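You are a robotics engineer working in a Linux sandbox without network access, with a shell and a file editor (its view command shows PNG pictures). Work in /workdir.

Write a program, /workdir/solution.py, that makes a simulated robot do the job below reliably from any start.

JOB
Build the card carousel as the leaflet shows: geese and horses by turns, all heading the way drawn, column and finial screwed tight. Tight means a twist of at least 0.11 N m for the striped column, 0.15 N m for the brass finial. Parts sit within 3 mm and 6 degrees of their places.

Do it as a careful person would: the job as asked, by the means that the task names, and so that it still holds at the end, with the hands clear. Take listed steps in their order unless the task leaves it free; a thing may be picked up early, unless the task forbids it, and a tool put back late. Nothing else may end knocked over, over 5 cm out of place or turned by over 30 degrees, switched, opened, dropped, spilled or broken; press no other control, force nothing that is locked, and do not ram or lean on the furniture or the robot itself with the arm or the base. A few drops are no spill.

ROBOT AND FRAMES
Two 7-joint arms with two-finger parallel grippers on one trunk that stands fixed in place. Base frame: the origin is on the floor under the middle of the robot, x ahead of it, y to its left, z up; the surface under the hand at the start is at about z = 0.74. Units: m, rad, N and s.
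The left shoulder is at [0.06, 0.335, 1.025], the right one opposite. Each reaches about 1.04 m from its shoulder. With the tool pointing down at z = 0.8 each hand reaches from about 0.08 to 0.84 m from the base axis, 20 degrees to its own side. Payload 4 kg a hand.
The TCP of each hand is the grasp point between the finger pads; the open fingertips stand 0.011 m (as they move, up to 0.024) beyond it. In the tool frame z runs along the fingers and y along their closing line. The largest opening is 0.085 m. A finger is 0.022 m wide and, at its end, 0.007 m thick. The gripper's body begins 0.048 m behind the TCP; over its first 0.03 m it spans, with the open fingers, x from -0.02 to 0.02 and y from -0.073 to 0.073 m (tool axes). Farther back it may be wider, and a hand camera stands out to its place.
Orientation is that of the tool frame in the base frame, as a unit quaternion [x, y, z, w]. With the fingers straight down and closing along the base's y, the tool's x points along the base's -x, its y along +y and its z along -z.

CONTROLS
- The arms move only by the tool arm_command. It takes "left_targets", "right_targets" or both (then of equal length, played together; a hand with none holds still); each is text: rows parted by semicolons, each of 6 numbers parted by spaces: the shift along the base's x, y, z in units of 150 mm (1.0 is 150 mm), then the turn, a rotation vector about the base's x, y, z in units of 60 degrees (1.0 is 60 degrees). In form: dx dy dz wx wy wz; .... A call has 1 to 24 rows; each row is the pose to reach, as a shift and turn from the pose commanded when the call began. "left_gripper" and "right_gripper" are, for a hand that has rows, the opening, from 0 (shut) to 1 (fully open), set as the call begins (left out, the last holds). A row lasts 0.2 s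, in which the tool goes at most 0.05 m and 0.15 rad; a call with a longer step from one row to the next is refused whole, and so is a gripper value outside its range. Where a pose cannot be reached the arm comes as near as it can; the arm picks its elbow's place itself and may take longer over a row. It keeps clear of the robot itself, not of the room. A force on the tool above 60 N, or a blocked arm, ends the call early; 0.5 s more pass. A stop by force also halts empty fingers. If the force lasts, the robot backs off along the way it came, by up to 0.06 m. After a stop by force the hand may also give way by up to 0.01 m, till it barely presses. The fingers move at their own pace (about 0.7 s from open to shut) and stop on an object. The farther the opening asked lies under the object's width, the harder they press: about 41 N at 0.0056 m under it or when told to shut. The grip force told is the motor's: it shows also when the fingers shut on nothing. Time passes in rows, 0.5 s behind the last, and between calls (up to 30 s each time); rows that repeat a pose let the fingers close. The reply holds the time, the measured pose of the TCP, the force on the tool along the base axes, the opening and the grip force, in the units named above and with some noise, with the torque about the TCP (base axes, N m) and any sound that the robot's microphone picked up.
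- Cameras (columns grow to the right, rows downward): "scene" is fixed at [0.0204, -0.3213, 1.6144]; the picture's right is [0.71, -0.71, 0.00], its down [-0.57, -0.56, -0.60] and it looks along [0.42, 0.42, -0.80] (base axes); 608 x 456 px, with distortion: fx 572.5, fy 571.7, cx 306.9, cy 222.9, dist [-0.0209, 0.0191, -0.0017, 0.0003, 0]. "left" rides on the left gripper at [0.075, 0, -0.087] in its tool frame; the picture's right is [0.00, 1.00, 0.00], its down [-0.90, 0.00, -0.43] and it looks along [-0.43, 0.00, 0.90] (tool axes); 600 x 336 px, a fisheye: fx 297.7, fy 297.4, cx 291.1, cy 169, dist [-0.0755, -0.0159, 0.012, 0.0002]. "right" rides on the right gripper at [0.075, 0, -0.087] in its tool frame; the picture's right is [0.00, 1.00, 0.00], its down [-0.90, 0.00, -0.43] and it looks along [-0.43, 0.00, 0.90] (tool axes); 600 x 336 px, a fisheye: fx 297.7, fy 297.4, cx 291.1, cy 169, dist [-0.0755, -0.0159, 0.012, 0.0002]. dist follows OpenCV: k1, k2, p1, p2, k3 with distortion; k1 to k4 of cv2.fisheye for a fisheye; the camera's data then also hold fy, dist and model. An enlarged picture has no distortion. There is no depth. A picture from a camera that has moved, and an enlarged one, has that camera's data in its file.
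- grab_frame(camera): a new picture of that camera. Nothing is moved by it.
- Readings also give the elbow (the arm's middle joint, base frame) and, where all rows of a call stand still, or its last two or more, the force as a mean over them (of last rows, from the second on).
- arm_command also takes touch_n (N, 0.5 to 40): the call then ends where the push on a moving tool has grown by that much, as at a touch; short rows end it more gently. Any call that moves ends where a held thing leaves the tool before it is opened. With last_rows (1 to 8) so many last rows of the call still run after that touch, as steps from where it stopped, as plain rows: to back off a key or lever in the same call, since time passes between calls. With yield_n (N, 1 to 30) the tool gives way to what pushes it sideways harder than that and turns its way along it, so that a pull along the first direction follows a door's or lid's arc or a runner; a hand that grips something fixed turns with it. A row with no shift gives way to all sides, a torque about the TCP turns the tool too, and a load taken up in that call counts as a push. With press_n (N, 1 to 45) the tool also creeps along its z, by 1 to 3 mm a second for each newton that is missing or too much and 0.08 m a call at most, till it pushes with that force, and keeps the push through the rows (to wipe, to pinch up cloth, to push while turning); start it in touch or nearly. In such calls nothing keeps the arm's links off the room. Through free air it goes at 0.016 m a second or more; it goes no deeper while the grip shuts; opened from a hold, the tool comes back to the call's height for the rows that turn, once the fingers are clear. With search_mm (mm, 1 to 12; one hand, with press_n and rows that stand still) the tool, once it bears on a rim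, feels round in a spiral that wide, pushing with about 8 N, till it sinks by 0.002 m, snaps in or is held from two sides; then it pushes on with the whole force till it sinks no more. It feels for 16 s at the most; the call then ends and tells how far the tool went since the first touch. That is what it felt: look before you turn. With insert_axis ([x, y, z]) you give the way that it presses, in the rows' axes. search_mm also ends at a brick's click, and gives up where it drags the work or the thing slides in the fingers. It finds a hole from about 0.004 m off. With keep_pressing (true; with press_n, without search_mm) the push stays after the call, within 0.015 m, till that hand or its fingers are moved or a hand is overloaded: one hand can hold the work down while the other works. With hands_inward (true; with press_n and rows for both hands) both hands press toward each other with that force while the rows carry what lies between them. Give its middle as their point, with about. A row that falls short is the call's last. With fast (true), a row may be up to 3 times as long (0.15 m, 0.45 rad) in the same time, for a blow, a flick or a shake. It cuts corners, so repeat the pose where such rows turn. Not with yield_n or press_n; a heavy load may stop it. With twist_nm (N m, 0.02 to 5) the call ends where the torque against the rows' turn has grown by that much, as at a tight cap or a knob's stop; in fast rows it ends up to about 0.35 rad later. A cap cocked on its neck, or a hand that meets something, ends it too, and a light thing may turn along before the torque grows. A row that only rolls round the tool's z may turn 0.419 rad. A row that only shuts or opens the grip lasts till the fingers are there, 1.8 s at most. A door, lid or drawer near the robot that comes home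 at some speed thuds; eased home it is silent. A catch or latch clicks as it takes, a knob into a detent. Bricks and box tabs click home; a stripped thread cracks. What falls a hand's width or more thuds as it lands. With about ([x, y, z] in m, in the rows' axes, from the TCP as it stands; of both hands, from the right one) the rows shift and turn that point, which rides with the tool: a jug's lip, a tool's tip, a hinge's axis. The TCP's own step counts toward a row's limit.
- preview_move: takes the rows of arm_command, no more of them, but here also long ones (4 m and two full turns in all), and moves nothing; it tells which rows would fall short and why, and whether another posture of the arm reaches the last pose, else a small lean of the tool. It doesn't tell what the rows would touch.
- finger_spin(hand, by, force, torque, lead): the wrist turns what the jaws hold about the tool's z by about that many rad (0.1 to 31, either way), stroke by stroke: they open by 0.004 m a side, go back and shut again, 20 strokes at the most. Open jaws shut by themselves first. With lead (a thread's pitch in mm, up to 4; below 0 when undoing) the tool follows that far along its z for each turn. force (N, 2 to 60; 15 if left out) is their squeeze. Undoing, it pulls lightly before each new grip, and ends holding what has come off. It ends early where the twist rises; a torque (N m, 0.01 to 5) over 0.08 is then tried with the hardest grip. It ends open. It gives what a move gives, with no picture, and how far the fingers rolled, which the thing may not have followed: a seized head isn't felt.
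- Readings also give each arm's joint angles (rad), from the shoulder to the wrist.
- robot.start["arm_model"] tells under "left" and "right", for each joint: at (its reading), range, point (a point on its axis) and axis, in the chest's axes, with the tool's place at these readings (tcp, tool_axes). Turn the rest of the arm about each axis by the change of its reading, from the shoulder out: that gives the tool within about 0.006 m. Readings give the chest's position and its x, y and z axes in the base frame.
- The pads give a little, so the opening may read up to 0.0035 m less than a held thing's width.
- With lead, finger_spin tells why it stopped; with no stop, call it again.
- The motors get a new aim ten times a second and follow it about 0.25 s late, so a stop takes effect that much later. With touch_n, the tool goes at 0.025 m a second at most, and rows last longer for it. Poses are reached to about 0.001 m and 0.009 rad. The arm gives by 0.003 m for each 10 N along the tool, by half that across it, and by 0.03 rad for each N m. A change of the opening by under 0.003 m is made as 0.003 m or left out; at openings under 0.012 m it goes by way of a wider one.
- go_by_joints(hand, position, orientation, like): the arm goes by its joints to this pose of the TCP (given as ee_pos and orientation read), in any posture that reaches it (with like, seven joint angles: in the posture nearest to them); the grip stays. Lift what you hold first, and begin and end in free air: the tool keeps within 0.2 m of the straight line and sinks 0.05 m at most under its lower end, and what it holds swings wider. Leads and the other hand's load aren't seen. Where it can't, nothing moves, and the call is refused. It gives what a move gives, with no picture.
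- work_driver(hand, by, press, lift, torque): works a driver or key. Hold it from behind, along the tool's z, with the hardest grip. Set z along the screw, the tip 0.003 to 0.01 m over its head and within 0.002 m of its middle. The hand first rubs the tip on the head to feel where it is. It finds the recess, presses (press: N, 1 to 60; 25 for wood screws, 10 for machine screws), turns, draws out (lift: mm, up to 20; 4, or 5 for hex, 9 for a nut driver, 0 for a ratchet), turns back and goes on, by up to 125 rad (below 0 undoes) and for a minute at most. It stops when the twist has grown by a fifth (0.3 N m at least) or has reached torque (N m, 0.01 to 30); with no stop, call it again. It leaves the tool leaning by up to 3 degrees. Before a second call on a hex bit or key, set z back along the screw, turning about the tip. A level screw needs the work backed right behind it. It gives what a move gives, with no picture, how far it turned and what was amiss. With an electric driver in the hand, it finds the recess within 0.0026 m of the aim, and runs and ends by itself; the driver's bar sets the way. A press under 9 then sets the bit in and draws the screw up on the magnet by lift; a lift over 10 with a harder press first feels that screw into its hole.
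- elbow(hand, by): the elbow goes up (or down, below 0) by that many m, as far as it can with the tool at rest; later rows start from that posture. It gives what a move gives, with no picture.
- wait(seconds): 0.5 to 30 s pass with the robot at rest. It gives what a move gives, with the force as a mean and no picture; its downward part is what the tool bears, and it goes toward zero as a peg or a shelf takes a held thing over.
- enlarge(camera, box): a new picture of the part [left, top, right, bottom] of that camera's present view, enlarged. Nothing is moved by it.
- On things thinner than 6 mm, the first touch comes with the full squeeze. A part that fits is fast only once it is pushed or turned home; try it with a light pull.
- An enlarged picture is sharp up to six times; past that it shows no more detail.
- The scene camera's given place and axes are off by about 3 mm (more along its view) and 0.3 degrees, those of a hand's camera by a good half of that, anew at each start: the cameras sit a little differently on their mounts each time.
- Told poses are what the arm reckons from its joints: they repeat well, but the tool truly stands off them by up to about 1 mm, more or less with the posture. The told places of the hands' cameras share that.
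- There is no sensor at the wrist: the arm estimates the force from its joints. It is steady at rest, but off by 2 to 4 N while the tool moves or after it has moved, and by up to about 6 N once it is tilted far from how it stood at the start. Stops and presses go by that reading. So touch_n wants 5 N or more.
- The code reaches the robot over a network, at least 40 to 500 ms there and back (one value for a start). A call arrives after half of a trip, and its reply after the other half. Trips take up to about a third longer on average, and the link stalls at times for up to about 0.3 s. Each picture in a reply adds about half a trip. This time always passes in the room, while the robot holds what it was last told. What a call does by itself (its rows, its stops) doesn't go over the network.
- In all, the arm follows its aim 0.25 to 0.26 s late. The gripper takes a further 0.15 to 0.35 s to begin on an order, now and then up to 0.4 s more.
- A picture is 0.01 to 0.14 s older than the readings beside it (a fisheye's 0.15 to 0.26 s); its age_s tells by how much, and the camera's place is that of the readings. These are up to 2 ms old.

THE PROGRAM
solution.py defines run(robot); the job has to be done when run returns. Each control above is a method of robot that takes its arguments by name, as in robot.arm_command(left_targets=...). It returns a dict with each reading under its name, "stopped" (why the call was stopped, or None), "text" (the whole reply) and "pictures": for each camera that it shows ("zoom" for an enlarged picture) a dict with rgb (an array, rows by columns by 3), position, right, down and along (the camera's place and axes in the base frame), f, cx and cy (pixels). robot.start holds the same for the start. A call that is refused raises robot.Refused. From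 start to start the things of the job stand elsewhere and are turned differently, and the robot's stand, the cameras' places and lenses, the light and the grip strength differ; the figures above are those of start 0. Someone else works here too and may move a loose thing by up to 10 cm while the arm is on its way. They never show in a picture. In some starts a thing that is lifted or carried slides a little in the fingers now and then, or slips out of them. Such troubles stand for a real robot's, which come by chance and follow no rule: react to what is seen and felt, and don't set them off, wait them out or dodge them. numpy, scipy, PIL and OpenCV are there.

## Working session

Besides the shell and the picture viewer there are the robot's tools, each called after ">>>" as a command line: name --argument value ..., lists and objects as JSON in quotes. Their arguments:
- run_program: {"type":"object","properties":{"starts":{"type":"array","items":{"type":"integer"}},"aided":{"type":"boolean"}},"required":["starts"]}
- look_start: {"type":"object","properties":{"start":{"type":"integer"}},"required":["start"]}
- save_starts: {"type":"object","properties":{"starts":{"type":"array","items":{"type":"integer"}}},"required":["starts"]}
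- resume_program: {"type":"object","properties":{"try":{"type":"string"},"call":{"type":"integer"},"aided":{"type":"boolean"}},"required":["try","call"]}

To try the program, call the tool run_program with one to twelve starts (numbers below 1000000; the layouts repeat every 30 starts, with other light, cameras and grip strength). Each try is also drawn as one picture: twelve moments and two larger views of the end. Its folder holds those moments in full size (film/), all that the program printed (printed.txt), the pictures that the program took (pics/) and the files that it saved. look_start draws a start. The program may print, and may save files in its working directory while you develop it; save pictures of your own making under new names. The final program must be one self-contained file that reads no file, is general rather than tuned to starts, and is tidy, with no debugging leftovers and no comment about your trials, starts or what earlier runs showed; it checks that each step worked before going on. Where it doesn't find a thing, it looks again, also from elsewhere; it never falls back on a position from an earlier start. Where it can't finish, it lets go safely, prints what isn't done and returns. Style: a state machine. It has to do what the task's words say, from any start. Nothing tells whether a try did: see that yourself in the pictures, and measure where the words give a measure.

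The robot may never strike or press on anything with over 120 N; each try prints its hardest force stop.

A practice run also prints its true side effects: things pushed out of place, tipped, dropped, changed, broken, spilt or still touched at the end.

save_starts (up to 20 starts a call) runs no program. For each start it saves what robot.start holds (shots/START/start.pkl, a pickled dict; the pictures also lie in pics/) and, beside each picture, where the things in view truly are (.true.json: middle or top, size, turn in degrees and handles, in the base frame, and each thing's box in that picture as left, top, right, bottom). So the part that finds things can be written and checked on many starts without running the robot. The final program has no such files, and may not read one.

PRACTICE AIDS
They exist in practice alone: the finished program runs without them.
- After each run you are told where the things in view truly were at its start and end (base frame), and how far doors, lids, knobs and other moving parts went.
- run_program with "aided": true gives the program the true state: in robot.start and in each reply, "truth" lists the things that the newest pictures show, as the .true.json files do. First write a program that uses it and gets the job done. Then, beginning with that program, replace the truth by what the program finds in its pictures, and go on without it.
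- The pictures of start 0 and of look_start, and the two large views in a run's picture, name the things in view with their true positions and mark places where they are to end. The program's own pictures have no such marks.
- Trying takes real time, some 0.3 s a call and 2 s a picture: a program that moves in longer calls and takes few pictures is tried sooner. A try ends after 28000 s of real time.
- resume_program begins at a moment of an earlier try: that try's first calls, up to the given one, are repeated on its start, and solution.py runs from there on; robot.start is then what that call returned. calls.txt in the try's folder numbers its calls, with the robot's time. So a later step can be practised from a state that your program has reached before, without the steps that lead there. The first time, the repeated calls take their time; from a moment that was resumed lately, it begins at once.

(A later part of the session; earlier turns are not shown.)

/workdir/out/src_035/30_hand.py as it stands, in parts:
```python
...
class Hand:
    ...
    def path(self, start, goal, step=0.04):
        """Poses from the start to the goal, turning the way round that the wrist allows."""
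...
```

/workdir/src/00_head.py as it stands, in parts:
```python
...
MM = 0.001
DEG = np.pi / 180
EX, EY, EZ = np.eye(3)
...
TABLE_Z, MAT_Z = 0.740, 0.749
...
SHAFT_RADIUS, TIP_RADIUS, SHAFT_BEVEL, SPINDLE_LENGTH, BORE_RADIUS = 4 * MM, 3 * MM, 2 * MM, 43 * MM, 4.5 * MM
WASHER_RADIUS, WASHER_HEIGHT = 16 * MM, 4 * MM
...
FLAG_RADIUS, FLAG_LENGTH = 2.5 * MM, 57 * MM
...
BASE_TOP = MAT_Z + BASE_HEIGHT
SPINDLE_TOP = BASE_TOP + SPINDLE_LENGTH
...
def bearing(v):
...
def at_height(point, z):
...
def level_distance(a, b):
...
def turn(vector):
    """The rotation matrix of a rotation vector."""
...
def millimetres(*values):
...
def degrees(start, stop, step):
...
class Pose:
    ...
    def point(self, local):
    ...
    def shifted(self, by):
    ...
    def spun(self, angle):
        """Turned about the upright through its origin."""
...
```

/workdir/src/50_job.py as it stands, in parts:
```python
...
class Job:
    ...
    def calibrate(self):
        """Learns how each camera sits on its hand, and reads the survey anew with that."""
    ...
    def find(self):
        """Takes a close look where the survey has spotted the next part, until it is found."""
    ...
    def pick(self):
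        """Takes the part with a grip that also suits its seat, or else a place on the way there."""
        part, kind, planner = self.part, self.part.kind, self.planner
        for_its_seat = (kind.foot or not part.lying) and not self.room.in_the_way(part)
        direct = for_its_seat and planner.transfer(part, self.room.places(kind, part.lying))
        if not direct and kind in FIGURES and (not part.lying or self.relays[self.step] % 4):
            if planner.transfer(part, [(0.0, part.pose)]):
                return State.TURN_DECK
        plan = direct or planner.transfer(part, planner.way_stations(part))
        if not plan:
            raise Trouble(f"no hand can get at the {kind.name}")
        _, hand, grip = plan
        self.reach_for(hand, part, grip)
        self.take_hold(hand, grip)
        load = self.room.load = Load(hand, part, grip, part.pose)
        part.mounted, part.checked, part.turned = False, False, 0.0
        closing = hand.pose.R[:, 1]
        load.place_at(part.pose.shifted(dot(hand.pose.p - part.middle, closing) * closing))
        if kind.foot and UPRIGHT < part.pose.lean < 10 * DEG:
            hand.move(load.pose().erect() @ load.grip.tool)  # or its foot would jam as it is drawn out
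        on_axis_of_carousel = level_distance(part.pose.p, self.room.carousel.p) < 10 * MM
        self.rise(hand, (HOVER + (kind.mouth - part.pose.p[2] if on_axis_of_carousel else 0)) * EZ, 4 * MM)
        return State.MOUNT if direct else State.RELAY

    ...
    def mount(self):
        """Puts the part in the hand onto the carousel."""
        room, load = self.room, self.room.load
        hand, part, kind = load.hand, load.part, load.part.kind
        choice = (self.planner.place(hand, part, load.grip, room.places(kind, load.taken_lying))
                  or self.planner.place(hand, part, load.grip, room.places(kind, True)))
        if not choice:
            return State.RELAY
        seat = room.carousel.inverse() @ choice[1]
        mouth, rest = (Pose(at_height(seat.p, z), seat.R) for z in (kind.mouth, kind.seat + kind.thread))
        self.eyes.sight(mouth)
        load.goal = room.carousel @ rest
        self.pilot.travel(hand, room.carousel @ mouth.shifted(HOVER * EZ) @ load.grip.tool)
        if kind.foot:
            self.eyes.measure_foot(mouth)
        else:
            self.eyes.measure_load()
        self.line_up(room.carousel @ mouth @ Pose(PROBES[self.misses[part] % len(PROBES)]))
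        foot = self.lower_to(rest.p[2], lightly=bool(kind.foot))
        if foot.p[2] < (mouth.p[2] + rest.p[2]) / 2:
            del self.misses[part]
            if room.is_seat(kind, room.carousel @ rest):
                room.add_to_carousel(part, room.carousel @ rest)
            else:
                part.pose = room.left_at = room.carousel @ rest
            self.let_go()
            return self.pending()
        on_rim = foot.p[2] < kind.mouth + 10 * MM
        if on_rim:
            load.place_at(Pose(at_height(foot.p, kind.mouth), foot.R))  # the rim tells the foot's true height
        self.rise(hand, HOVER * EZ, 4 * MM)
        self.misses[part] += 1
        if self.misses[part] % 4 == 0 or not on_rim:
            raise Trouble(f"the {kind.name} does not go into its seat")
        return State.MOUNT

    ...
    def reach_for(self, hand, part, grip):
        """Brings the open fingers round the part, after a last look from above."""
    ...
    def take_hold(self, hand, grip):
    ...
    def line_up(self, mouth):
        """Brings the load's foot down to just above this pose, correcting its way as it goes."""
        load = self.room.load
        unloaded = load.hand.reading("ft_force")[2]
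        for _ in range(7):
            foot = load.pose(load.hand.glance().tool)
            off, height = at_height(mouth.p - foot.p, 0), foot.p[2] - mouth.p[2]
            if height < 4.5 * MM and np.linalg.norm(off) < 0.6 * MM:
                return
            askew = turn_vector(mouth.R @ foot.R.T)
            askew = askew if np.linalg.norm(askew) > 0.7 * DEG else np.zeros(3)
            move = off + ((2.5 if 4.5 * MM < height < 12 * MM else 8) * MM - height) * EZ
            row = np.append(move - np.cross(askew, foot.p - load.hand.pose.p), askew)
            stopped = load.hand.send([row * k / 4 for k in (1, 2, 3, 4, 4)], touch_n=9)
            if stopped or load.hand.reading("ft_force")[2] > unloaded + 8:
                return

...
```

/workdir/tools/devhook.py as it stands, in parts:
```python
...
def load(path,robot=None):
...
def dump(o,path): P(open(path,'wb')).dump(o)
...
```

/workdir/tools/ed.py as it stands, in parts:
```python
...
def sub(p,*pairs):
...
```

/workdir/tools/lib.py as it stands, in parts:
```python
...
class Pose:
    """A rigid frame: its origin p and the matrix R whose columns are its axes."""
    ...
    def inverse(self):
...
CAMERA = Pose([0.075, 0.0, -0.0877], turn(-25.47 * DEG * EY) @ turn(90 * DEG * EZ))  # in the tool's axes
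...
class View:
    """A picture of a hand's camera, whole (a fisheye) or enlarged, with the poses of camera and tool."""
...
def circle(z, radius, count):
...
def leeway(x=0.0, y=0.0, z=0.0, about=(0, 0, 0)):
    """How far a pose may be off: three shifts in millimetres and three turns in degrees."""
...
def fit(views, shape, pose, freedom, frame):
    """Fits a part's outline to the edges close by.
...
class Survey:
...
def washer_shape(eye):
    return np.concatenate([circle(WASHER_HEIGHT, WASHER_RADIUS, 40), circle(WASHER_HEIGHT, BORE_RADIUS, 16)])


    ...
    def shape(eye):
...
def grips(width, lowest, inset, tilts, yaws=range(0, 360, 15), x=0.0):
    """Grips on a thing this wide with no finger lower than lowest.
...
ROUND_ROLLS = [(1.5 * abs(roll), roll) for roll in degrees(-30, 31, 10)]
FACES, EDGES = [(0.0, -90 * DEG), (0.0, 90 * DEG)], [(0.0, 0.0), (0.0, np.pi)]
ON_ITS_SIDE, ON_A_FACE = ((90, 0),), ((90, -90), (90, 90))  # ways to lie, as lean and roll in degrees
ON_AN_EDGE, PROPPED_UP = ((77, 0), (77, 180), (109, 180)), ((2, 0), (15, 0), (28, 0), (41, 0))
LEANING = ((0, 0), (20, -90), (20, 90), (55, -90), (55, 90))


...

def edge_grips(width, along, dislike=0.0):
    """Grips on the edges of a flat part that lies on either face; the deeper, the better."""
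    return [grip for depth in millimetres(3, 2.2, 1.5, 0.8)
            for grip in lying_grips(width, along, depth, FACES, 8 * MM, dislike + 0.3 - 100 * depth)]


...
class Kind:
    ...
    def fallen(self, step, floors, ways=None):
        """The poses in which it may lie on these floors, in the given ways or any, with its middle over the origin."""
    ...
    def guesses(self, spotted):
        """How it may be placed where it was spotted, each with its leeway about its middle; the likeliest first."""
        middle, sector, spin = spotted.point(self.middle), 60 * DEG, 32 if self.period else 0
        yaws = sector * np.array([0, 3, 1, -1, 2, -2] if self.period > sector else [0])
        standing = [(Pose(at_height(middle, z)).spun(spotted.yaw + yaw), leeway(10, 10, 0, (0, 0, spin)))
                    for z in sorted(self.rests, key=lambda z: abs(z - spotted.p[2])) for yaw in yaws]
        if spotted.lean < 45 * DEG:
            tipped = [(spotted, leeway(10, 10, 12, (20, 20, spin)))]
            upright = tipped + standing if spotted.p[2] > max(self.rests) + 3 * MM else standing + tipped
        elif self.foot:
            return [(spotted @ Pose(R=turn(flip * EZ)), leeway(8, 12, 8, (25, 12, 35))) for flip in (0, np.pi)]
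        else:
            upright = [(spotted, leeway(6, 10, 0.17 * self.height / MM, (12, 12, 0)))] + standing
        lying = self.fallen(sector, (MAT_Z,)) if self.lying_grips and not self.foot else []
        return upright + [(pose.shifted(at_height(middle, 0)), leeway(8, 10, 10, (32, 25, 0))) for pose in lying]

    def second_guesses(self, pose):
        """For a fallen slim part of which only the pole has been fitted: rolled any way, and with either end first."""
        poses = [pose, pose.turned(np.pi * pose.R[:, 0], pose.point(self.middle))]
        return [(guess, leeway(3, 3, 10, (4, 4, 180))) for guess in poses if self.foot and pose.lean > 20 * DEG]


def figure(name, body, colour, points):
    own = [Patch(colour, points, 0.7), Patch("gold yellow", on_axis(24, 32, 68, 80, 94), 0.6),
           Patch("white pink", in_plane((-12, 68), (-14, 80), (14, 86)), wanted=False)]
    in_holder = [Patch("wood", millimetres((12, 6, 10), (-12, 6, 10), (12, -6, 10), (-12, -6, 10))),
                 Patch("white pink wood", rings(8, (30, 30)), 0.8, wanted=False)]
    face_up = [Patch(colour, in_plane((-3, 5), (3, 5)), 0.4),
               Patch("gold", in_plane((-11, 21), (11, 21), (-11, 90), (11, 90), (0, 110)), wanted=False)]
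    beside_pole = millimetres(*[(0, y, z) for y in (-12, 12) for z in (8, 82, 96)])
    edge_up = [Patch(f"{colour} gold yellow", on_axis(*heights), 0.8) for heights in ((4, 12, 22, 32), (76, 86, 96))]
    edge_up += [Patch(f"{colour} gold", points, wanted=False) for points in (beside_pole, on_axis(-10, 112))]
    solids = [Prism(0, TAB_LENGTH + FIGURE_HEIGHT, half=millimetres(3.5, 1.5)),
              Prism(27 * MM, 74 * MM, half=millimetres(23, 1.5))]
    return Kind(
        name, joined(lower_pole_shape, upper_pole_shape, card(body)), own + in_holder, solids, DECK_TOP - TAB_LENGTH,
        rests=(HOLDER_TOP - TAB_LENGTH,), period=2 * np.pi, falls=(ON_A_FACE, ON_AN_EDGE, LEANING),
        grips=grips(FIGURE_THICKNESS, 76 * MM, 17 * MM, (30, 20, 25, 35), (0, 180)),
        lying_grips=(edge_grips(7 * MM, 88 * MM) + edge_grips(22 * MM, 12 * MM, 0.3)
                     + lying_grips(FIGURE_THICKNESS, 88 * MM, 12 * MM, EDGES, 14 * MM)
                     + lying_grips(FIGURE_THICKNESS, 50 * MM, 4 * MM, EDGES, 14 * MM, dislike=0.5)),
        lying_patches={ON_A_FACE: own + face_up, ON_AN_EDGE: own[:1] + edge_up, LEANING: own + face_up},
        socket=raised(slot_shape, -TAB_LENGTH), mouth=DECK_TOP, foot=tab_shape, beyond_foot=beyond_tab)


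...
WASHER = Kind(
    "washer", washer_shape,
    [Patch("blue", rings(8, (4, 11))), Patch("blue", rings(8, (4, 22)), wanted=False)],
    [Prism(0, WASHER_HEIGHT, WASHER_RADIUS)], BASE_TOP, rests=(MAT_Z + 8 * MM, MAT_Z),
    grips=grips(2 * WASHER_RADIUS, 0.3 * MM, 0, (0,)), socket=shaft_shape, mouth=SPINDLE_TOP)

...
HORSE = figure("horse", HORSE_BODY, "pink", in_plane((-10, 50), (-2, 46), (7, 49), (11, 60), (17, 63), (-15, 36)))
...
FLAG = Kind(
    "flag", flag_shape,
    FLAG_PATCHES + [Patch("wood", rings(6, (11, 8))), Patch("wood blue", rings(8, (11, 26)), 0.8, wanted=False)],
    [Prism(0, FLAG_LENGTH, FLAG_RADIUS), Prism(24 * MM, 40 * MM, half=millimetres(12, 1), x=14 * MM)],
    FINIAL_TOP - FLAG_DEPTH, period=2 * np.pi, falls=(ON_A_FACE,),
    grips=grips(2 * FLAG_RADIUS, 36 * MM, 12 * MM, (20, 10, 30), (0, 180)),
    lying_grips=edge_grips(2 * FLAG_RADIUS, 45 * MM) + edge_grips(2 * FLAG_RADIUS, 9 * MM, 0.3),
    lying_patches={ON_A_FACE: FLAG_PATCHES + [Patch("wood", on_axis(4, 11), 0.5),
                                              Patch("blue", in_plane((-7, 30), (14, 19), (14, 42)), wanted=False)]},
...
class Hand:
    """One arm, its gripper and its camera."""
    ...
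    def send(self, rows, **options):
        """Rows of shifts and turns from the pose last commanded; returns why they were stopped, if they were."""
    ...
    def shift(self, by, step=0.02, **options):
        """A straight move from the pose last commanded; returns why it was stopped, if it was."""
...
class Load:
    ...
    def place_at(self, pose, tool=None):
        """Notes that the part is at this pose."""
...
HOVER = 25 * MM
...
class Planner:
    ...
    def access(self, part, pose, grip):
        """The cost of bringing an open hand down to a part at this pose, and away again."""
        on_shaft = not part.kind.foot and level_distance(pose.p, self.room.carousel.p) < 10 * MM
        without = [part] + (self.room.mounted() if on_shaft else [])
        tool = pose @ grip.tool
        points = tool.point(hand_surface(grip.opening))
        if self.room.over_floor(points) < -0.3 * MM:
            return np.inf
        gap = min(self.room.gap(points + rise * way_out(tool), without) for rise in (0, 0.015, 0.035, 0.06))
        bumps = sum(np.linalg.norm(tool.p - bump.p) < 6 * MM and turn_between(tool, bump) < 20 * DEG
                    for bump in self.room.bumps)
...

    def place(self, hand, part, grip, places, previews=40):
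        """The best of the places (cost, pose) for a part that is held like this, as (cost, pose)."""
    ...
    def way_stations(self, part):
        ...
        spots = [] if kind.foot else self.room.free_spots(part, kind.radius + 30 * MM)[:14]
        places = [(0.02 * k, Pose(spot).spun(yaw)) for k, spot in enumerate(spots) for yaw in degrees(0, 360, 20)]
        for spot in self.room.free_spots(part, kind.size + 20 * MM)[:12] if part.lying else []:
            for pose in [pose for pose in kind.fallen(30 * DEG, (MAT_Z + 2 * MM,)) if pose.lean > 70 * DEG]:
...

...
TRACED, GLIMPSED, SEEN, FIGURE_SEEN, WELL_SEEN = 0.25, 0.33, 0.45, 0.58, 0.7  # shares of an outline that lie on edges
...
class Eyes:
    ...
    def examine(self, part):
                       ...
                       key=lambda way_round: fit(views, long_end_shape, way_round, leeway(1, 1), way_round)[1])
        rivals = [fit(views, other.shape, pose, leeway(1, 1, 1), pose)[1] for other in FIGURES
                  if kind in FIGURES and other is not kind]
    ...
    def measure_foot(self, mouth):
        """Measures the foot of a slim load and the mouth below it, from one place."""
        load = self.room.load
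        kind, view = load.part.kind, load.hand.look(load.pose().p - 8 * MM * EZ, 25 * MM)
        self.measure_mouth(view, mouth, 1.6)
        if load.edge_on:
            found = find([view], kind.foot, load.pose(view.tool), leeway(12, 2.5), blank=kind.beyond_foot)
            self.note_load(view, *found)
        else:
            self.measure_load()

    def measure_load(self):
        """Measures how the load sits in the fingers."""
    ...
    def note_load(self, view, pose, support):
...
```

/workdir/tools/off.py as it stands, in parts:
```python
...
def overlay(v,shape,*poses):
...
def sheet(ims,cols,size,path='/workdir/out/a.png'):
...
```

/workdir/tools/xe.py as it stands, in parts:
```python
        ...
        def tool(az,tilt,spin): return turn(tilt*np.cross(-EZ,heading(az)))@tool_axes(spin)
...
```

```bash
cd /workdir/runs/074_start104/pics && python /workdir/tools/mont.py /workdir/out/a.png 6 260 $(ls *_zoom.png | sort -n | awk -F_ '$1>590 && $1<950'); cd ../../074_start102/pics; python /workdir/tools/mont.py /workdir/out/b.png 4 390 118_zoom.png 125_zoom.png 135_zoom.png 140_zoom.png 141_right.png 145_right.png 147_right.png 150_right.png;  python - <<'E'
import json,sys,cv2
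sys.path.insert(0,'/workdir/tools')
from lib import *
np.set_printoptions(precision=2,suppress=True)
for n in (141,143,145,147,150):
    d=json.load(open(f'{n}_right.json'))
    R=np.array([d['right'],d['down'],d['along']]).T
    t=Pose(d['position'],R)@CAMERA.inverse()
    print(n,t.p*1000,'z',t.R[:,2],'y',t.R[:,1])
E
```

```text
141 [541.66  16.78 860.99] z [ 0.01  0.   -1.  ] y [-0.25 -0.97 -0.  ]
143 [541.75  16.45 844.81] z [ 0.01  0.   -1.  ] y [-0.25 -0.97 -0.  ]
145 [542.66  16.58 839.9 ] z [ 0.01  0.   -1.  ] y [-0.25 -0.97 -0.  ]
147 [542.29  16.3  844.98] z [ 0.01  0.   -1.  ] y [-0.25 -0.97 -0.  ]
150 [541.85  16.34 839.3 ] z [ 0.01  0.   -1.  ] y [-0.25 -0.97 -0.  ]
```

View /workdir/out/a.png

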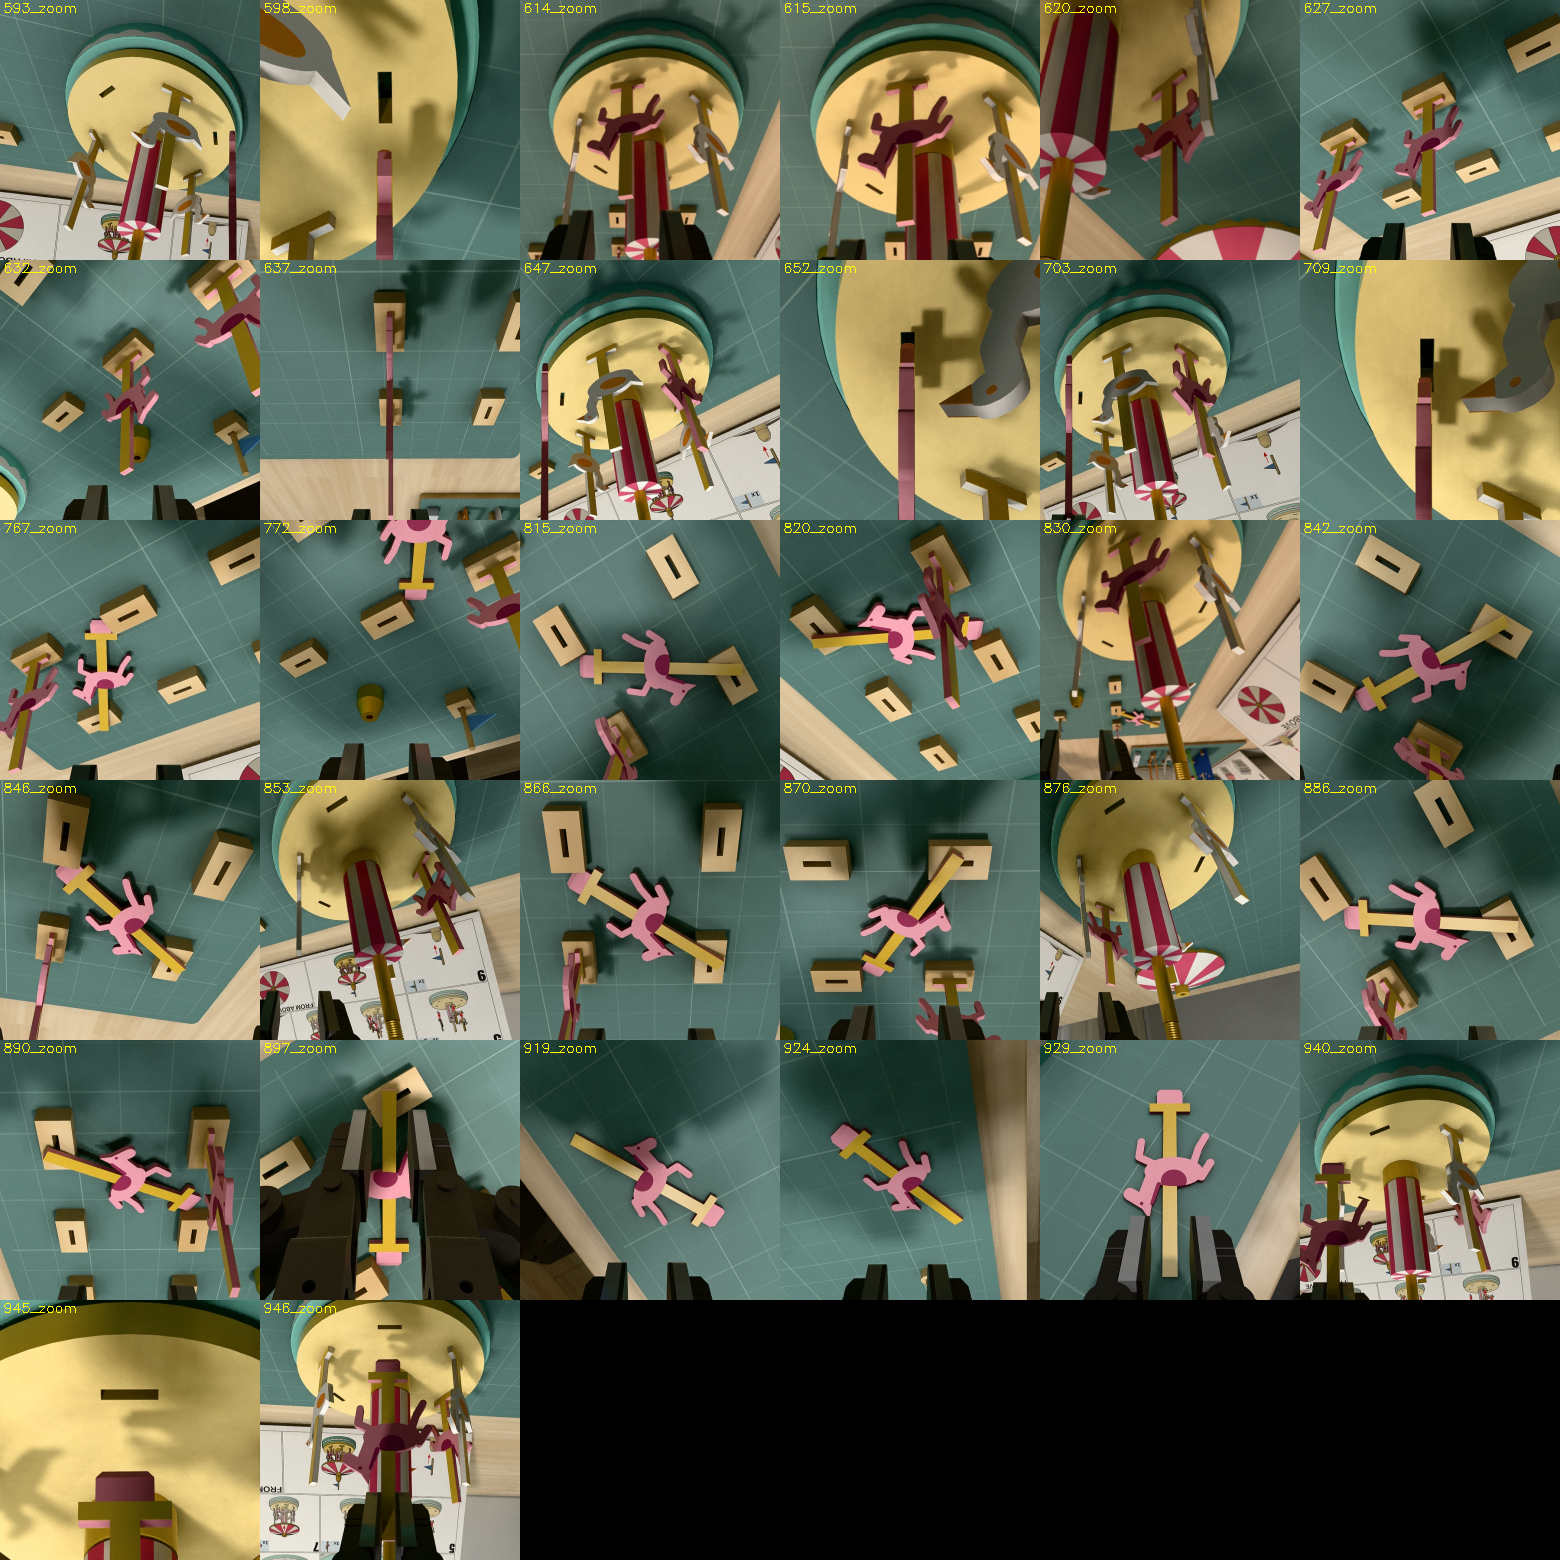

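View /workdir/out/b.png

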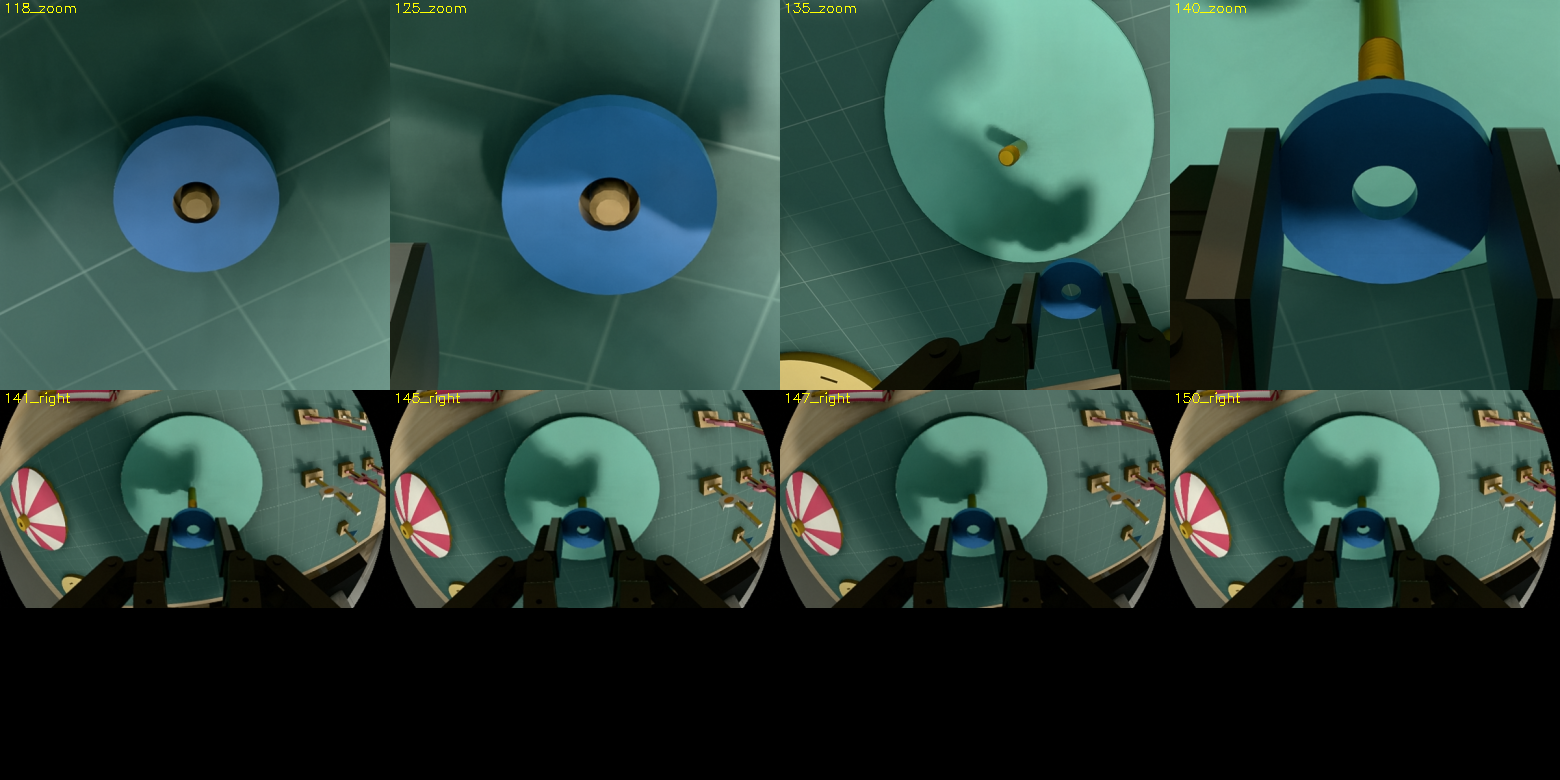

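```bash
cd /workdir && cat tools/dry.py | head -40; cat > tools/rebuild.py <<'E'
# views and calibration of a self-contained run, from its pictures
import sys; sys.path.insert(0,'/workdir/tools')
from off import *
import json
def picture(run,n):
    f=glob.glob('runs/%s/pics/%03d_*.json'%(run,n))[0]; d=json.load(open(f)); d['rgb']=cv2.imread(f[:-4]+'png')[...,::-1].copy(); return d
def view(run,n,me=np.zeros(6)):
    v=View(picture(run,n),me); v.raw=v.rgb.astype(np.uint8); return v
def numbers(run,what='zoom'): return sorted(int(os.path.basename(f).split('_')[0]) for f in glob.glob('runs/%s/pics/*_%s.png'%(run,what)))
def mounts(run):
    path='out/mounts_%s.pkl'%run
    if os.path.exists(path): return pickle.load(open(path,'rb'))
    z=numbers(run)[:12]; res={}
    for side,ns in (('left',z[:6]),('right',z[6:])):
        vs=[view(run,n) for n in ns]; v=vs[0]; d=v.camera.R@np.append((np.array(v.rgb.shape[1::-1])/2-v.middle)/v.f,1)
        g=Pose(at_height(v.eye+d*(BASE_TOP-v.eye[2])/d[2],MAT_Z)); g=find(vs[:1],base_shape,g,leeway(25,25))[0]
        ps=[find([v],base_shape,g,leeway(9,9,7,(.6,.6,0))) for v in vs]
        h=Hand.__new__(Hand); h.side=side; res['base']=h.calibrate(vs,base_shape,[p for p,s in ps],MAT_Z); res[side]=h.mount_error
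    pickle.dump(res,open(path,'wb')); return res
E
cat > /tmp/t.py <<'E'
import sys; sys.path.insert(0,'/workdir/tools')
from rebuild import *
run='074_start104'; m=mounts(run); print(m['base'].p,m['left']*1000,m['right']*1000)
ims=[]
for n,kind in ((598,HORSE),(652,HORSE),(709,HORSE),(1368,FLAG)):
    v=view(run,n,m['right'])
    # the grip nearest to this tool attitude, upright part
    gs=[(min((v.tool@g.tool.inverse()).lean,9),k) for k,g in enumerate(kind.grips)]
    held=v.tool@kind.grips[min(gs)[1]].tool.inverse()
    a=find([v],kind.foot,held,leeway(12,2.5),blank=kind.beyond_foot)
    b=find([v],kind.foot,held.shifted(-12*MM*EZ),leeway(2,2.5,12),blank=kind.beyond_foot)
    out=[]
    for p,s in (a,b):
        q=p
        for k in range(3): q,t=fit([v],kind.foot,q,leeway(10,2,10),q)
        print(n,'lean %.1f'%(held.lean/DEG),(p.p-held.p)@held.R*1000,'%.2f'%s,'->',(q.p-held.p)@held.R*1000,'%.2f'%t)
    ims.append(overlay(v,kind.foot,a[0],b[0]))
sheet(ims,4,400)
E
python /tmp/t.py
```

```text
# planner feasibility on the true layouts (previews stubbed)
import sys,time,pickle; sys.path.insert(0,'/workdir/tools')
from lib import *
from tab import truth
import glob
def leaflets():
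    L={}
    for s in range(30):
        for t in truth(s):
            if 'leaflet' in t['name']: L[s]=t
    for f in glob.glob('runs/01[56]_*/survey.pkl'):
        for o in pickle.load(open(f,'rb')):
            for t in o['truth']:
                if 'leaflet' in t['name']: L[int(f[-13:-11])%30]=t
    return L
import os
if not os.path.exists('out/leaflets.pkl'): pickle.dump(leaflets(),open('out/leaflets.pkl','wb'))
LF=pickle.load(open('out/leaflets.pkl','rb'))
class Robot:
    def __init__(s,n): s.start=pickle.load(open(f'shots/{n}/start.pkl','rb'))
def put(h,pose):
    r=h.link.readings; r[h.side+'_ee_pos']=pose.p; r[h.side+'_orientation']=Rotation.from_matrix(pose.R).as_quat()
    q=list(r[h.side+'_joint angles']); q[6]=h.sense*h.posture(pose)[3]; r[h.side+'_joint angles']=q
WORST=[0]
def follow(h,way,step=0):
    WORST[0]=max(WORST[0],h.strain(way).max()); put(h,way[-1])
Hand.can_follow=lambda *a: True
Hand.follow=follow
def setup(n,flip=0,shift=0*EZ):
    job=Job(Robot(n)); room=job.room; T=truth(n); g=lambda w:[t for t in T if t['name'].split()[-1]==w]
    b=g('base')[0]; yaw=(b['yaw']+90)*DEG
    room.mat=Pose(at_height(b['centre'],MAT_Z)-0.055*heading(yaw)).spun(yaw)
    l=LF.get(n,dict(centre=np.array(b['centre'])+[0.28,0,0],yaw=-90)); ly=(l['yaw']+90)*DEG
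    room.leaflet=Pose(at_height(l['centre'],TABLE_Z)-0.0975*heading(ly)).spun(ly)
    room.move_carousel(Pose(at_height(b['centre'],0)+shift))
    for kind in dict.fromkeys(STEPS):
        for part,t in zip(room.loose(kind),g(kind.name)):
            part.pose=Pose(at_height(t['centre'],kind.rests[0])).spun(t['yaw']*DEG)
            if kind is FLAG: part.pose=part.pose@Pose(-0.0115*EX)
            if kind is COLUMN and t['tilt']>45: part.pose=Pose(t['centre']).spun(t['yaw']*DEG+flip*np.pi)@LAID@Pose(-kind.middle)
[0.6 0.  0.7] [ 1.3 -0.6  5.5  0.3 -0.4  0.9] [ 1.4 -1.4  1.7  2.  -0.7  1.7]
598 lean 0.4 [ 0.5  0.  -0. ] 1.00 -> [ 3.5 -0.  -3.5] 1.00
598 lean 0.4 [ -1.3   0.1 -25.1] 1.00 -> [  1.6   0.1 -29.3] 1.00
652 lean 0.3 [-10.8   0.7  -0. ] 0.92 -> [-5.8  0.6 -6.6] 0.96
652 lean 0.3 [ -1.5   0.8 -24.8] 1.00 -> [  2.3   0.8 -30.1] 1.00
709 lean 0.2 [-1.3  0.6 -0. ] 0.58 -> [-13.3   0.6  14.3] 0.81
709 lean 0.2 [ -1.4   0.4 -15.2] 0.92 -> [-7.9  0.5 -6.6] 1.00
1368 lean 0.2 [-11.8  -0.1  -0. ] 0.56 -> [ -1.1  -0.  -12.5] 1.00
1368 lean 0.2 [  0.3  -0.1 -13.8] 1.00 -> [ -1.1  -0.  -12.5] 1.00
```

View /workdir/out/a.png

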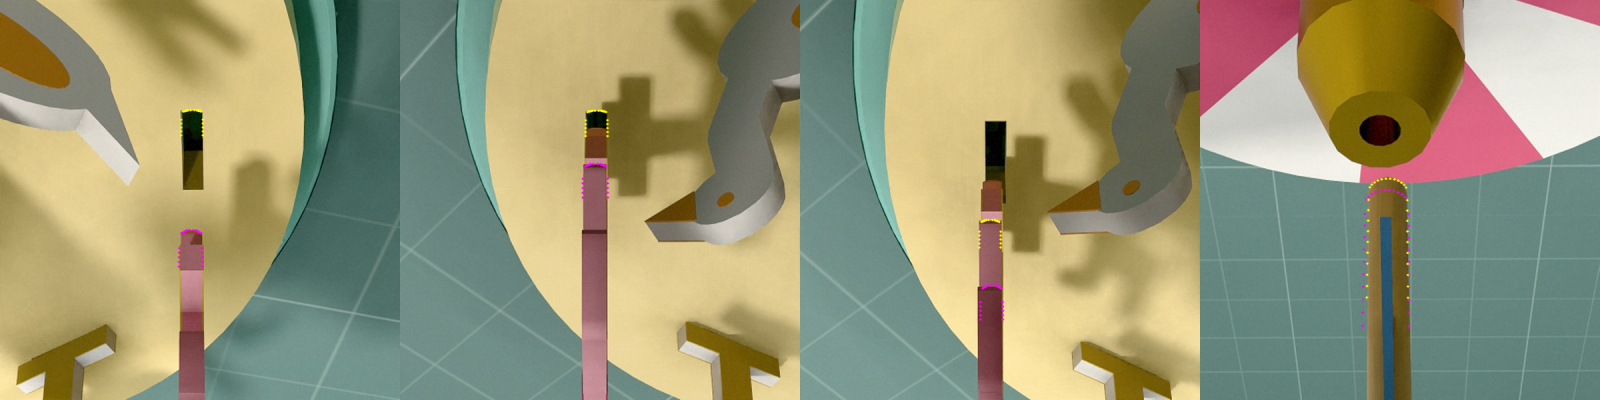

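```bash
cd /workdir && cat tools/ed.py && nproc && python - <<'E'
import sys; sys.path.insert(0,'tools')
from ed import sub
sub('20_shapes','''    return np.concatenate([circle(WASHER_HEIGHT, WASHER_RADIUS, 40), circle(WASHER_HEIGHT, BORE_RADIUS, 16)])
''','''    face = WASHER_HEIGHT if eye[2] > WASHER_HEIGHT / 2 else 0.0
    return np.concatenate([circle(face, WASHER_RADIUS, 40), circle(face, BORE_RADIUS, 16)])
''')
sub('25_kinds','''FACES, EDGES = [(0.0, -90 * DEG), (0.0, 90 * DEG)], [(0.0, 0.0), (0.0, np.pi)]
ON_ITS_SIDE, ON_A_FACE = ((90, 0),), ((90, -90), (90, 90))  # ways to lie, as lean and roll in degrees
''','''FACES, EDGES = [(0.0, -90 * DEG), (0.0, 90 * DEG)], [(0.0, 0.0), (0.0, np.pi)]
SLOPING_FACES = [(0.0, roll + slope * DEG) for _, roll in FACES for slope in (-5, 0, 5)]
ON_ITS_SIDE, ON_A_FACE = ((90, 0),), ((90, -90), (90, 90))  # ways to lie, as lean and roll in degrees
ON_ITS_RIM = ((60, 0), (80, 0))
''','''def edge_grips(width, along, dislike=0.0):
    """Grips on the edges of a flat part that lies on either face; the deeper, the better."""
    return [grip for depth in millimetres(3, 2.2, 1.5, 0.8)
            for grip in lying_grips(width, along, depth, FACES, 8 * MM, dislike + 0.3 - 100 * depth)]
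''','''def edge_grips(width, along, rolls=FACES, dislike=0.0):
    """Grips on the edges of a flat part that lies on either face; the deeper, the better.

    Leaning fingers pinch with their lower corners alone, so it is these that are put at the place along the part.
    """
    return [replace(grip, tool=grip.tool.shifted(7 * MM * np.sign(round(grip.tool.R[2, 2], 2)) * EZ))
            for depth in millimetres(2.2, 1.2, 0.2)
            for grip in lying_grips(width, along, depth, rolls, 8 * MM, dislike + 0.3 - 130 * depth)]
''','''            upright = [(spotted, leeway(6, 10, 0.17 * self.height / MM, (12, 12, 0)))] + standing
        lying = self.fallen(sector, (MAT_Z,)) if self.lying_grips and not self.foot else []
''','''            upright = [(spotted, leeway(6, 10, max(0.17 * self.height / MM, 6), (12, 12, 0)))] + standing
        floor = BASE_TOP if spotted.point(self.surface)[:, 2].min() > BASE_TOP - 5 * MM else MAT_Z
        lying = self.fallen(sector, (floor,), self.falls[-1]) if self.lying_grips and not self.foot else []
''','''        return [(guess, leeway(3, 3, 10, (4, 4, 180))) for guess in poses if self.foot and pose.lean > 20 * DEG]
''','''        return [(guess, leeway(3, 3, 10, (4, 4, 180))) for guess in poses if self.foot and pose.lean > 20 * DEG]

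    def unrolled(self, pose):
        """A pose in which a fallen round part looks the same, but has no roll and, if it is the washer, its top up."""
        axis = -pose.R[:, 2] if self is WASHER and pose.R[2, 2] < 0 else pose.R[:, 2]
        return Pose(pose.point(self.middle), turn(np.arccos(axis[2]) * EY)).spun(bearing(axis)) @ Pose(-self.middle)
''','''edge_grips(7 * MM, 88 * MM) + edge_grips(22 * MM, 12 * MM, 0.3)''','''edge_grips(7 * MM, 92 * MM) + edge_grips(22 * MM, 12 * MM, dislike=0.3)''',
'''BASE_TOP, rests=(MAT_Z + 8 * MM, MAT_Z),
    grips=grips(2 * WASHER_RADIUS, 0.3 * MM, 0, (0,)), socket=shaft_shape, mouth=SPINDLE_TOP)''','''BASE_TOP, rests=(MAT_Z + 8 * MM, MAT_Z), falls=(PROPPED_UP, ON_ITS_RIM),
    grips=grips(2 * WASHER_RADIUS, 0.3 * MM, 0, (0,)),
    lying_grips=lying_grips(2 * WASHER_RADIUS, WASHER_HEIGHT / 2, 9 * MM), socket=shaft_shape, mouth=SPINDLE_TOP)''',
'''    lying_grips=edge_grips(2 * FLAG_RADIUS, 45 * MM) + edge_grips(2 * FLAG_RADIUS, 9 * MM, 0.3),
''','''    lying_grips=(edge_grips(2 * FLAG_RADIUS, 51 * MM, SLOPING_FACES)
                 + edge_grips(2 * FLAG_RADIUS, 11 * MM, SLOPING_FACES, 0.3)),
''')
sub('40_plan','''        on_shaft = not part.kind.foot and level_distance(pose.p, self.room.carousel.p) < 10 * MM
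''','''        on_shaft = not part.kind.foot and level_distance(pose.p, self.room.carousel.p) < 10 * MM and pose.lean < 0.5
''','''        places = [(0.02 * k, Pose(spot).spun(yaw)) for k, spot in enumerate(spots) for yaw in degrees(0, 360, 20)]
''','''        drop = 13 * MM if kind is WASHER else 0.0  # leaning fingers reach below it
        places = [(0.02 * k, Pose(spot + drop * EZ).spun(yaw))
                  for k, spot in enumerate(spots) for yaw in degrees(0, 360, 20)]
''')
sub('45_eyes','''        rivals = [fit(views''','''        elif pose.lean > 45 * DEG and not kind.period:
            pose = kind.unrolled(pose)
        rivals = [fit(views''','''        """Measures the foot of a slim load and the mouth below it, from one place."""
''','''        """Measures the foot of a slim load and the mouth below it, from one place.

        Seen edge on, a foot that has slid down looks like one that is off sideways. The flag is thick enough
        for its apparent width to tell which it is; with a figure, only a touch tells.
        """
''','''        if load.edge_on:
            found = find([view], kind.foot, load.pose(view.tool), leeway(12, 2.5), blank=kind.beyond_foot)
            self.note_load(view, *found)
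        else:
            self.measure_load()
''','''        if not load.edge_on:
            self.measure_load()
            return
        held = load.pose(view.tool)
        found = find([view], kind.foot, held, leeway(12, 2.5), blank=kind.beyond_foot)
        if kind is FLAG and (found[1] < WELL_SEEN or level_distance(found[0].p, held.p) > 2.5 * MM):
            slid = find([view], kind.foot, held.shifted(-11 * MM * EZ), leeway(2, 2.5, 11), blank=kind.beyond_foot)
            found = slid if slid[1] > found[1] else found
            for _ in range(3):
                found = fit([view], kind.foot, found[0], leeway(10, 2, 10), found[0])
        self.note_load(view, *found)
''')
sub('50_job','''        self.reach_for(hand, part, grip)
        self.take_hold(hand, grip)
        load = self.room.load = Load''','''        self.reach_for(hand, part, grip)
        if kind.foot and part.lying:
            hand.shift(-3 * MM * EZ, 0.7 * MM, touch_n=5)  # to the floor, or the fingers may shut above it
        self.take_hold(hand, grip)
        load = self.room.load = Load''','''        hand, part, kind = load.hand, load.part, load.part.kind
        choice = (self''','''        hand, part, kind, grip = load.hand, load.part, load.part.kind, load.grip
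        choice = (self''','''self.planner.place(hand, part, load.grip, room.places(kind, load.taken_lying))
                  or self.planner.place(hand, part, load.grip, room.places(kind, True)))''','''self.planner.place(hand, part, grip, room.places(kind, load.taken_lying))
                  or self.planner.place(hand, part, grip, room.places(kind, True)))''',
'''room.carousel @ mouth.shifted(HOVER * EZ) @ load.grip.tool)''','''room.carousel @ mouth.shifted(HOVER * EZ) @ grip.tool)''',
'''        on_rim = foot.p[2] < kind.mouth + 10 * MM
        if on_rim:
            load.place_at(Pose(at_height(foot.p, kind.mouth), foot.R))  # the rim tells the foot's true height
''','''        if kind.foot and load.edge_on:  # the rim tells how far it has slid, which may have misled the eye
            load.grip = grip
            load.place_at(load.pose().shifted((kind.mouth - load.pose().p[2]) * EZ))
''','''        if self.misses[part] % 4 == 0 or not on_rim:''','''        if self.misses[part] % 4 == 0:''',
'''            stopped = load.hand.send([row * k / 4 for k in (1, 2, 3, 4, 4)], touch_n=9)
''','''            count = int(np.clip(np.linalg.norm(move) / (1.5 * MM), 4, 23))
            stopped = load.hand.send([row * min(k / count, 1) for k in range(1, count + 2)], touch_n=8)
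''')
E
bash tools/build.sh; python tools/unused.py; grep -n "on_shaft\|45 \* DEG" src/*.py | cut -c1-170; sed -n 1,130p src/15_survey.py
```

```text
import glob
def sub(p,*pairs):
    p=glob.glob('/workdir/src/'+p+'*')[0] if '/' not in p else p
    s=open(p).read()
    for a,b in zip(pairs[::2],pairs[1::2]):
        assert s.count(a)==1,(p,s.count(a),a); s=s.replace(a,b)
    open(p,'w').write(s)
2
unused ['_', '__getitem__', '__init__', '__matmul__', '__post_init__', 'check', 'finish', 'look_over', 'mount', 'pick', 'relay', 'review', 'screw', 'turn_deck', 'unscrew']
undefined ['refusal', 'trouble']
src/25_kinds.py:153:        if spotted.lean < 45 * DEG:
src/35_room.py:56:        return self.pose.lean > 45 * DEG
src/35_room.py:79:        return self.source.lean > 45 * DEG
src/40_plan.py:144:        on_shaft = not part.kind.foot and level_distance(pose.p, self.room.carousel.p) < 10 * MM and pose.lean < 0.5
src/40_plan.py:145:        without = [part] + (self.room.mounted() if on_shaft else [])
src/40_plan.py:199:                steep = Pose(spot, tool_axes(bearing(pose.R[:, 2]), -45 * DEG))
src/45_eyes.py:101:        if kind is FLAG and pose.lean > 45 * DEG:
src/45_eyes.py:104:        elif pose.lean > 45 * DEG and not kind.period:
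src/50_job.py:242:        angle = np.copysign(45 * DEG, to_the_robot)
src/50_job.py:430:        if not into_holder and place.lean < 45 * DEG:


# ---------------------------------------------------------------- the survey

WORK_AREA = ((0.13, 0.97), (-0.60, 0.56))
CELL = 2 * MM
PLAIN_TINTS = [(0.07, -0.02), (0.16, -0.165), (-0.35, -0.05)]  # of paper, table and base


def above(value, limit, softness=0.05):
    return np.clip(0.5 + (value - limit) / (2 * softness), 0, 1)


def tints(rgb):
    """Lightness, and red and blue against green, all as logarithms."""
    logs = np.log(rgb + 5)
    return logs.mean(-1), logs[..., 0] - logs[..., 1], logs[..., 2] - logs[..., 1]


def colour_cast(views):
    """A camera's colour cast: the shift that lays the tints of paper, table and base on ones that it often sees."""
    rgb = np.concatenate([v.rgb[(unhidden(v) > 0) & (np.abs(v.rgb.max(2) - 165) < 85)] for v in views])
    bins = np.arange(-1.005, 1, 0.01)
    often = np.log1p(cv2.GaussianBlur(np.histogram2d(*tints(rgb)[1:], [bins, bins])[0], (0, 0), 1))
    casts = grid(0.01, 0.2 * EX, 0.2 * EY)[:, :2]
    return casts[sum(often[tuple(np.digitize(casts + tint, bins).T - 1)] for tint in PLAIN_TINTS).argmax()]


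def unhidden(view):
    """1 where a whole picture shows the room, 0 at the open fingers and the dark border."""
    down, across = np.indices(view.rgb.shape[:2]) - view.middle[::-1, None, None]
    fingers = (down > 0.1 * view.f) & (np.abs(across) > 0.27 * view.f)
    return (~fingers & (np.hypot(across, down) < 0.9 * view.f)).astype(np.float32)


def colour_layers(view, cast):
    """For each colour of the kit, how far each pixel shows it."""
    light, red, blue = tints(view.rgb)
    red, blue = red - cast[0], blue - cast[1]
    lit, glaring = above(view.rgb.max(2), 30, 10) * unhidden(view), above(view.rgb[..., 1], 235, 12)
    green = above(-red, 0.12) * above(-blue, -0.1) * above(blue, -0.25) * lit
    mat_light = np.median(light[green > 0.5]) if (green > 0.5).any() else 0.0
    layers = {
        "green": green,
        "mint": green * above(light - mat_light - 2.5 * (red + 0.23), 0.38, 0.12),
        "blue": above(blue, 0.12) * above(blue - red, 0.2),
        "red": above(red, 0.42, 0.1) * above(blue, -0.02),
        "pink": above(red, 0.16) * above(blue, -0.08),
        "white": above(-np.abs(red), -0.14) * above(-np.abs(blue), -0.13),
        "wood": above(red, 0.02) * above(-blue, 0.1),
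        "yellow": above(red, -0.02) * above(-blue, 0.2 - 0.1 * glaring) * above(-blue - red, 0.02),
        "gold": above(red, -0.02) * above(-blue, 0.4, 0.12) * above(-blue - red, 0.15),
    }
    return {"any": unhidden(view), **{name: (layer * lit).astype(np.float32) for name, layer in layers.items()}}


def any_of(layers, colours):
    return np.minimum(sum(layers[colour] for colour in colours.split()), 1)


class Patch:
    """Points of a part, of which at least a share show one of some colours (or, if not wanted, none of them)."""

    def __init__(self, colours, points, share=1.0, wanted=True):
        self.colours, self.points = colours, np.atleast_2d(points)
        self.share, self.wanted = share, wanted

    def merit(self, share):
        """From the share of its points that show the colours."""
        return 0.02 + 0.98 * np.minimum((share if self.wanted else 1 - share) / self.share, 1)


class Survey:
    """Whole pictures from several places, laid together over the work area at any height."""

    def __init__(self, views, casts):
        self.views = views
        self.layers = [colour_layers(view, cast) for view, cast in zip(views, casts)]
        self.coarse = [np.arange(low, high, 4 * CELL) for low, high in WORK_AREA]
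        self.size = tuple(4 * len(axis) for axis in self.coarse)
        self.corner = np.array([low for low, _ in WORK_AREA]) - 1.5 * CELL
        self.maps = {}

    def level(self, colours, z):
        """A map over x and y of how far these colours are seen at a height."""
        step = int(round((z - MAT_Z) / (4 * MM)))
        if (colours, step) not in self.maps:
            x, y = np.meshgrid(*self.coarse, indexing="ij")
            plane = np.stack([x, y, np.full_like(x, MAT_Z + step * 4 * MM)], -1)
            shown, seen = np.zeros((2,) + self.size, np.float32)
            for view, layers in zip(self.views, self.layers):
                at = cv2.resize(view.project(plane).astype(np.float32), self.size[::-1])
                shown += cv2.remap(any_of(layers, colours), at, None, cv2.INTER_LINEAR)
                seen += cv2.remap(layers["any"], at, None, cv2.INTER_LINEAR)
            self.maps[colours, step] = (255 * shown / np.maximum(seen, 1)).astype(np.uint8)
        return self.maps[colours, step]

    def match(self, patches, pose):
        """A map of how well the patches fit, for every shift of the pose in x and y."""
        total = np.ones(self.size, np.float32)
        for patch in patches:
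            shown, seen = np.zeros((2,) + self.size, np.uint16)
            for point in pose.point(patch.points):
                offsets = np.round(point[:2] / CELL).astype(int)
                to = tuple(slice(max(-k, 0), n - max(k, 0)) for k, n in zip(offsets, self.size))
                source = tuple(slice(max(k, 0), n - max(-k, 0)) for k, n in zip(offsets, self.size))
                shown[to] += self.level(patch.colours, point[2])[source]
                seen[to] += self.level("any", point[2])[source]
            total *= patch.merit(shown / np.maximum(seen, np.float32(0.6 * 255 * len(patch.points))))
        return total

    def search(self, patches, attitudes, likelihood=None, count=1, apart=30 * MM):
        """The best places of a part as (merit, pose), best first.

        attitudes are poses over the origin; likelihood tells of points how well the part may be there.
        """
        best, which = np.zeros(self.size, np.float32), np.zeros(self.size, int)
        for k, attitude in enumerate(attitudes):
            merit = cv2.GaussianBlur(self.match(patches, attitude), (0, 0), 0.7)
            which[merit > best] = k
            best = np.maximum(best, merit)
        places = np.dstack([*(np.indices(self.size) * CELL + self.corner[:, None, None]), np.zeros(self.size)])
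        if likelihood:
            best *= likelihood(places)
        found = []
        for _ in range(count):
            cell = np.unravel_index(best.argmax(), self.size)
            found.append((best[cell], attitudes[which[cell]].shifted(places[cell])))
            cv2.circle(best, (int(cell[1]), int(cell[0])), int(apart / CELL), 0, -1)
        return found
```

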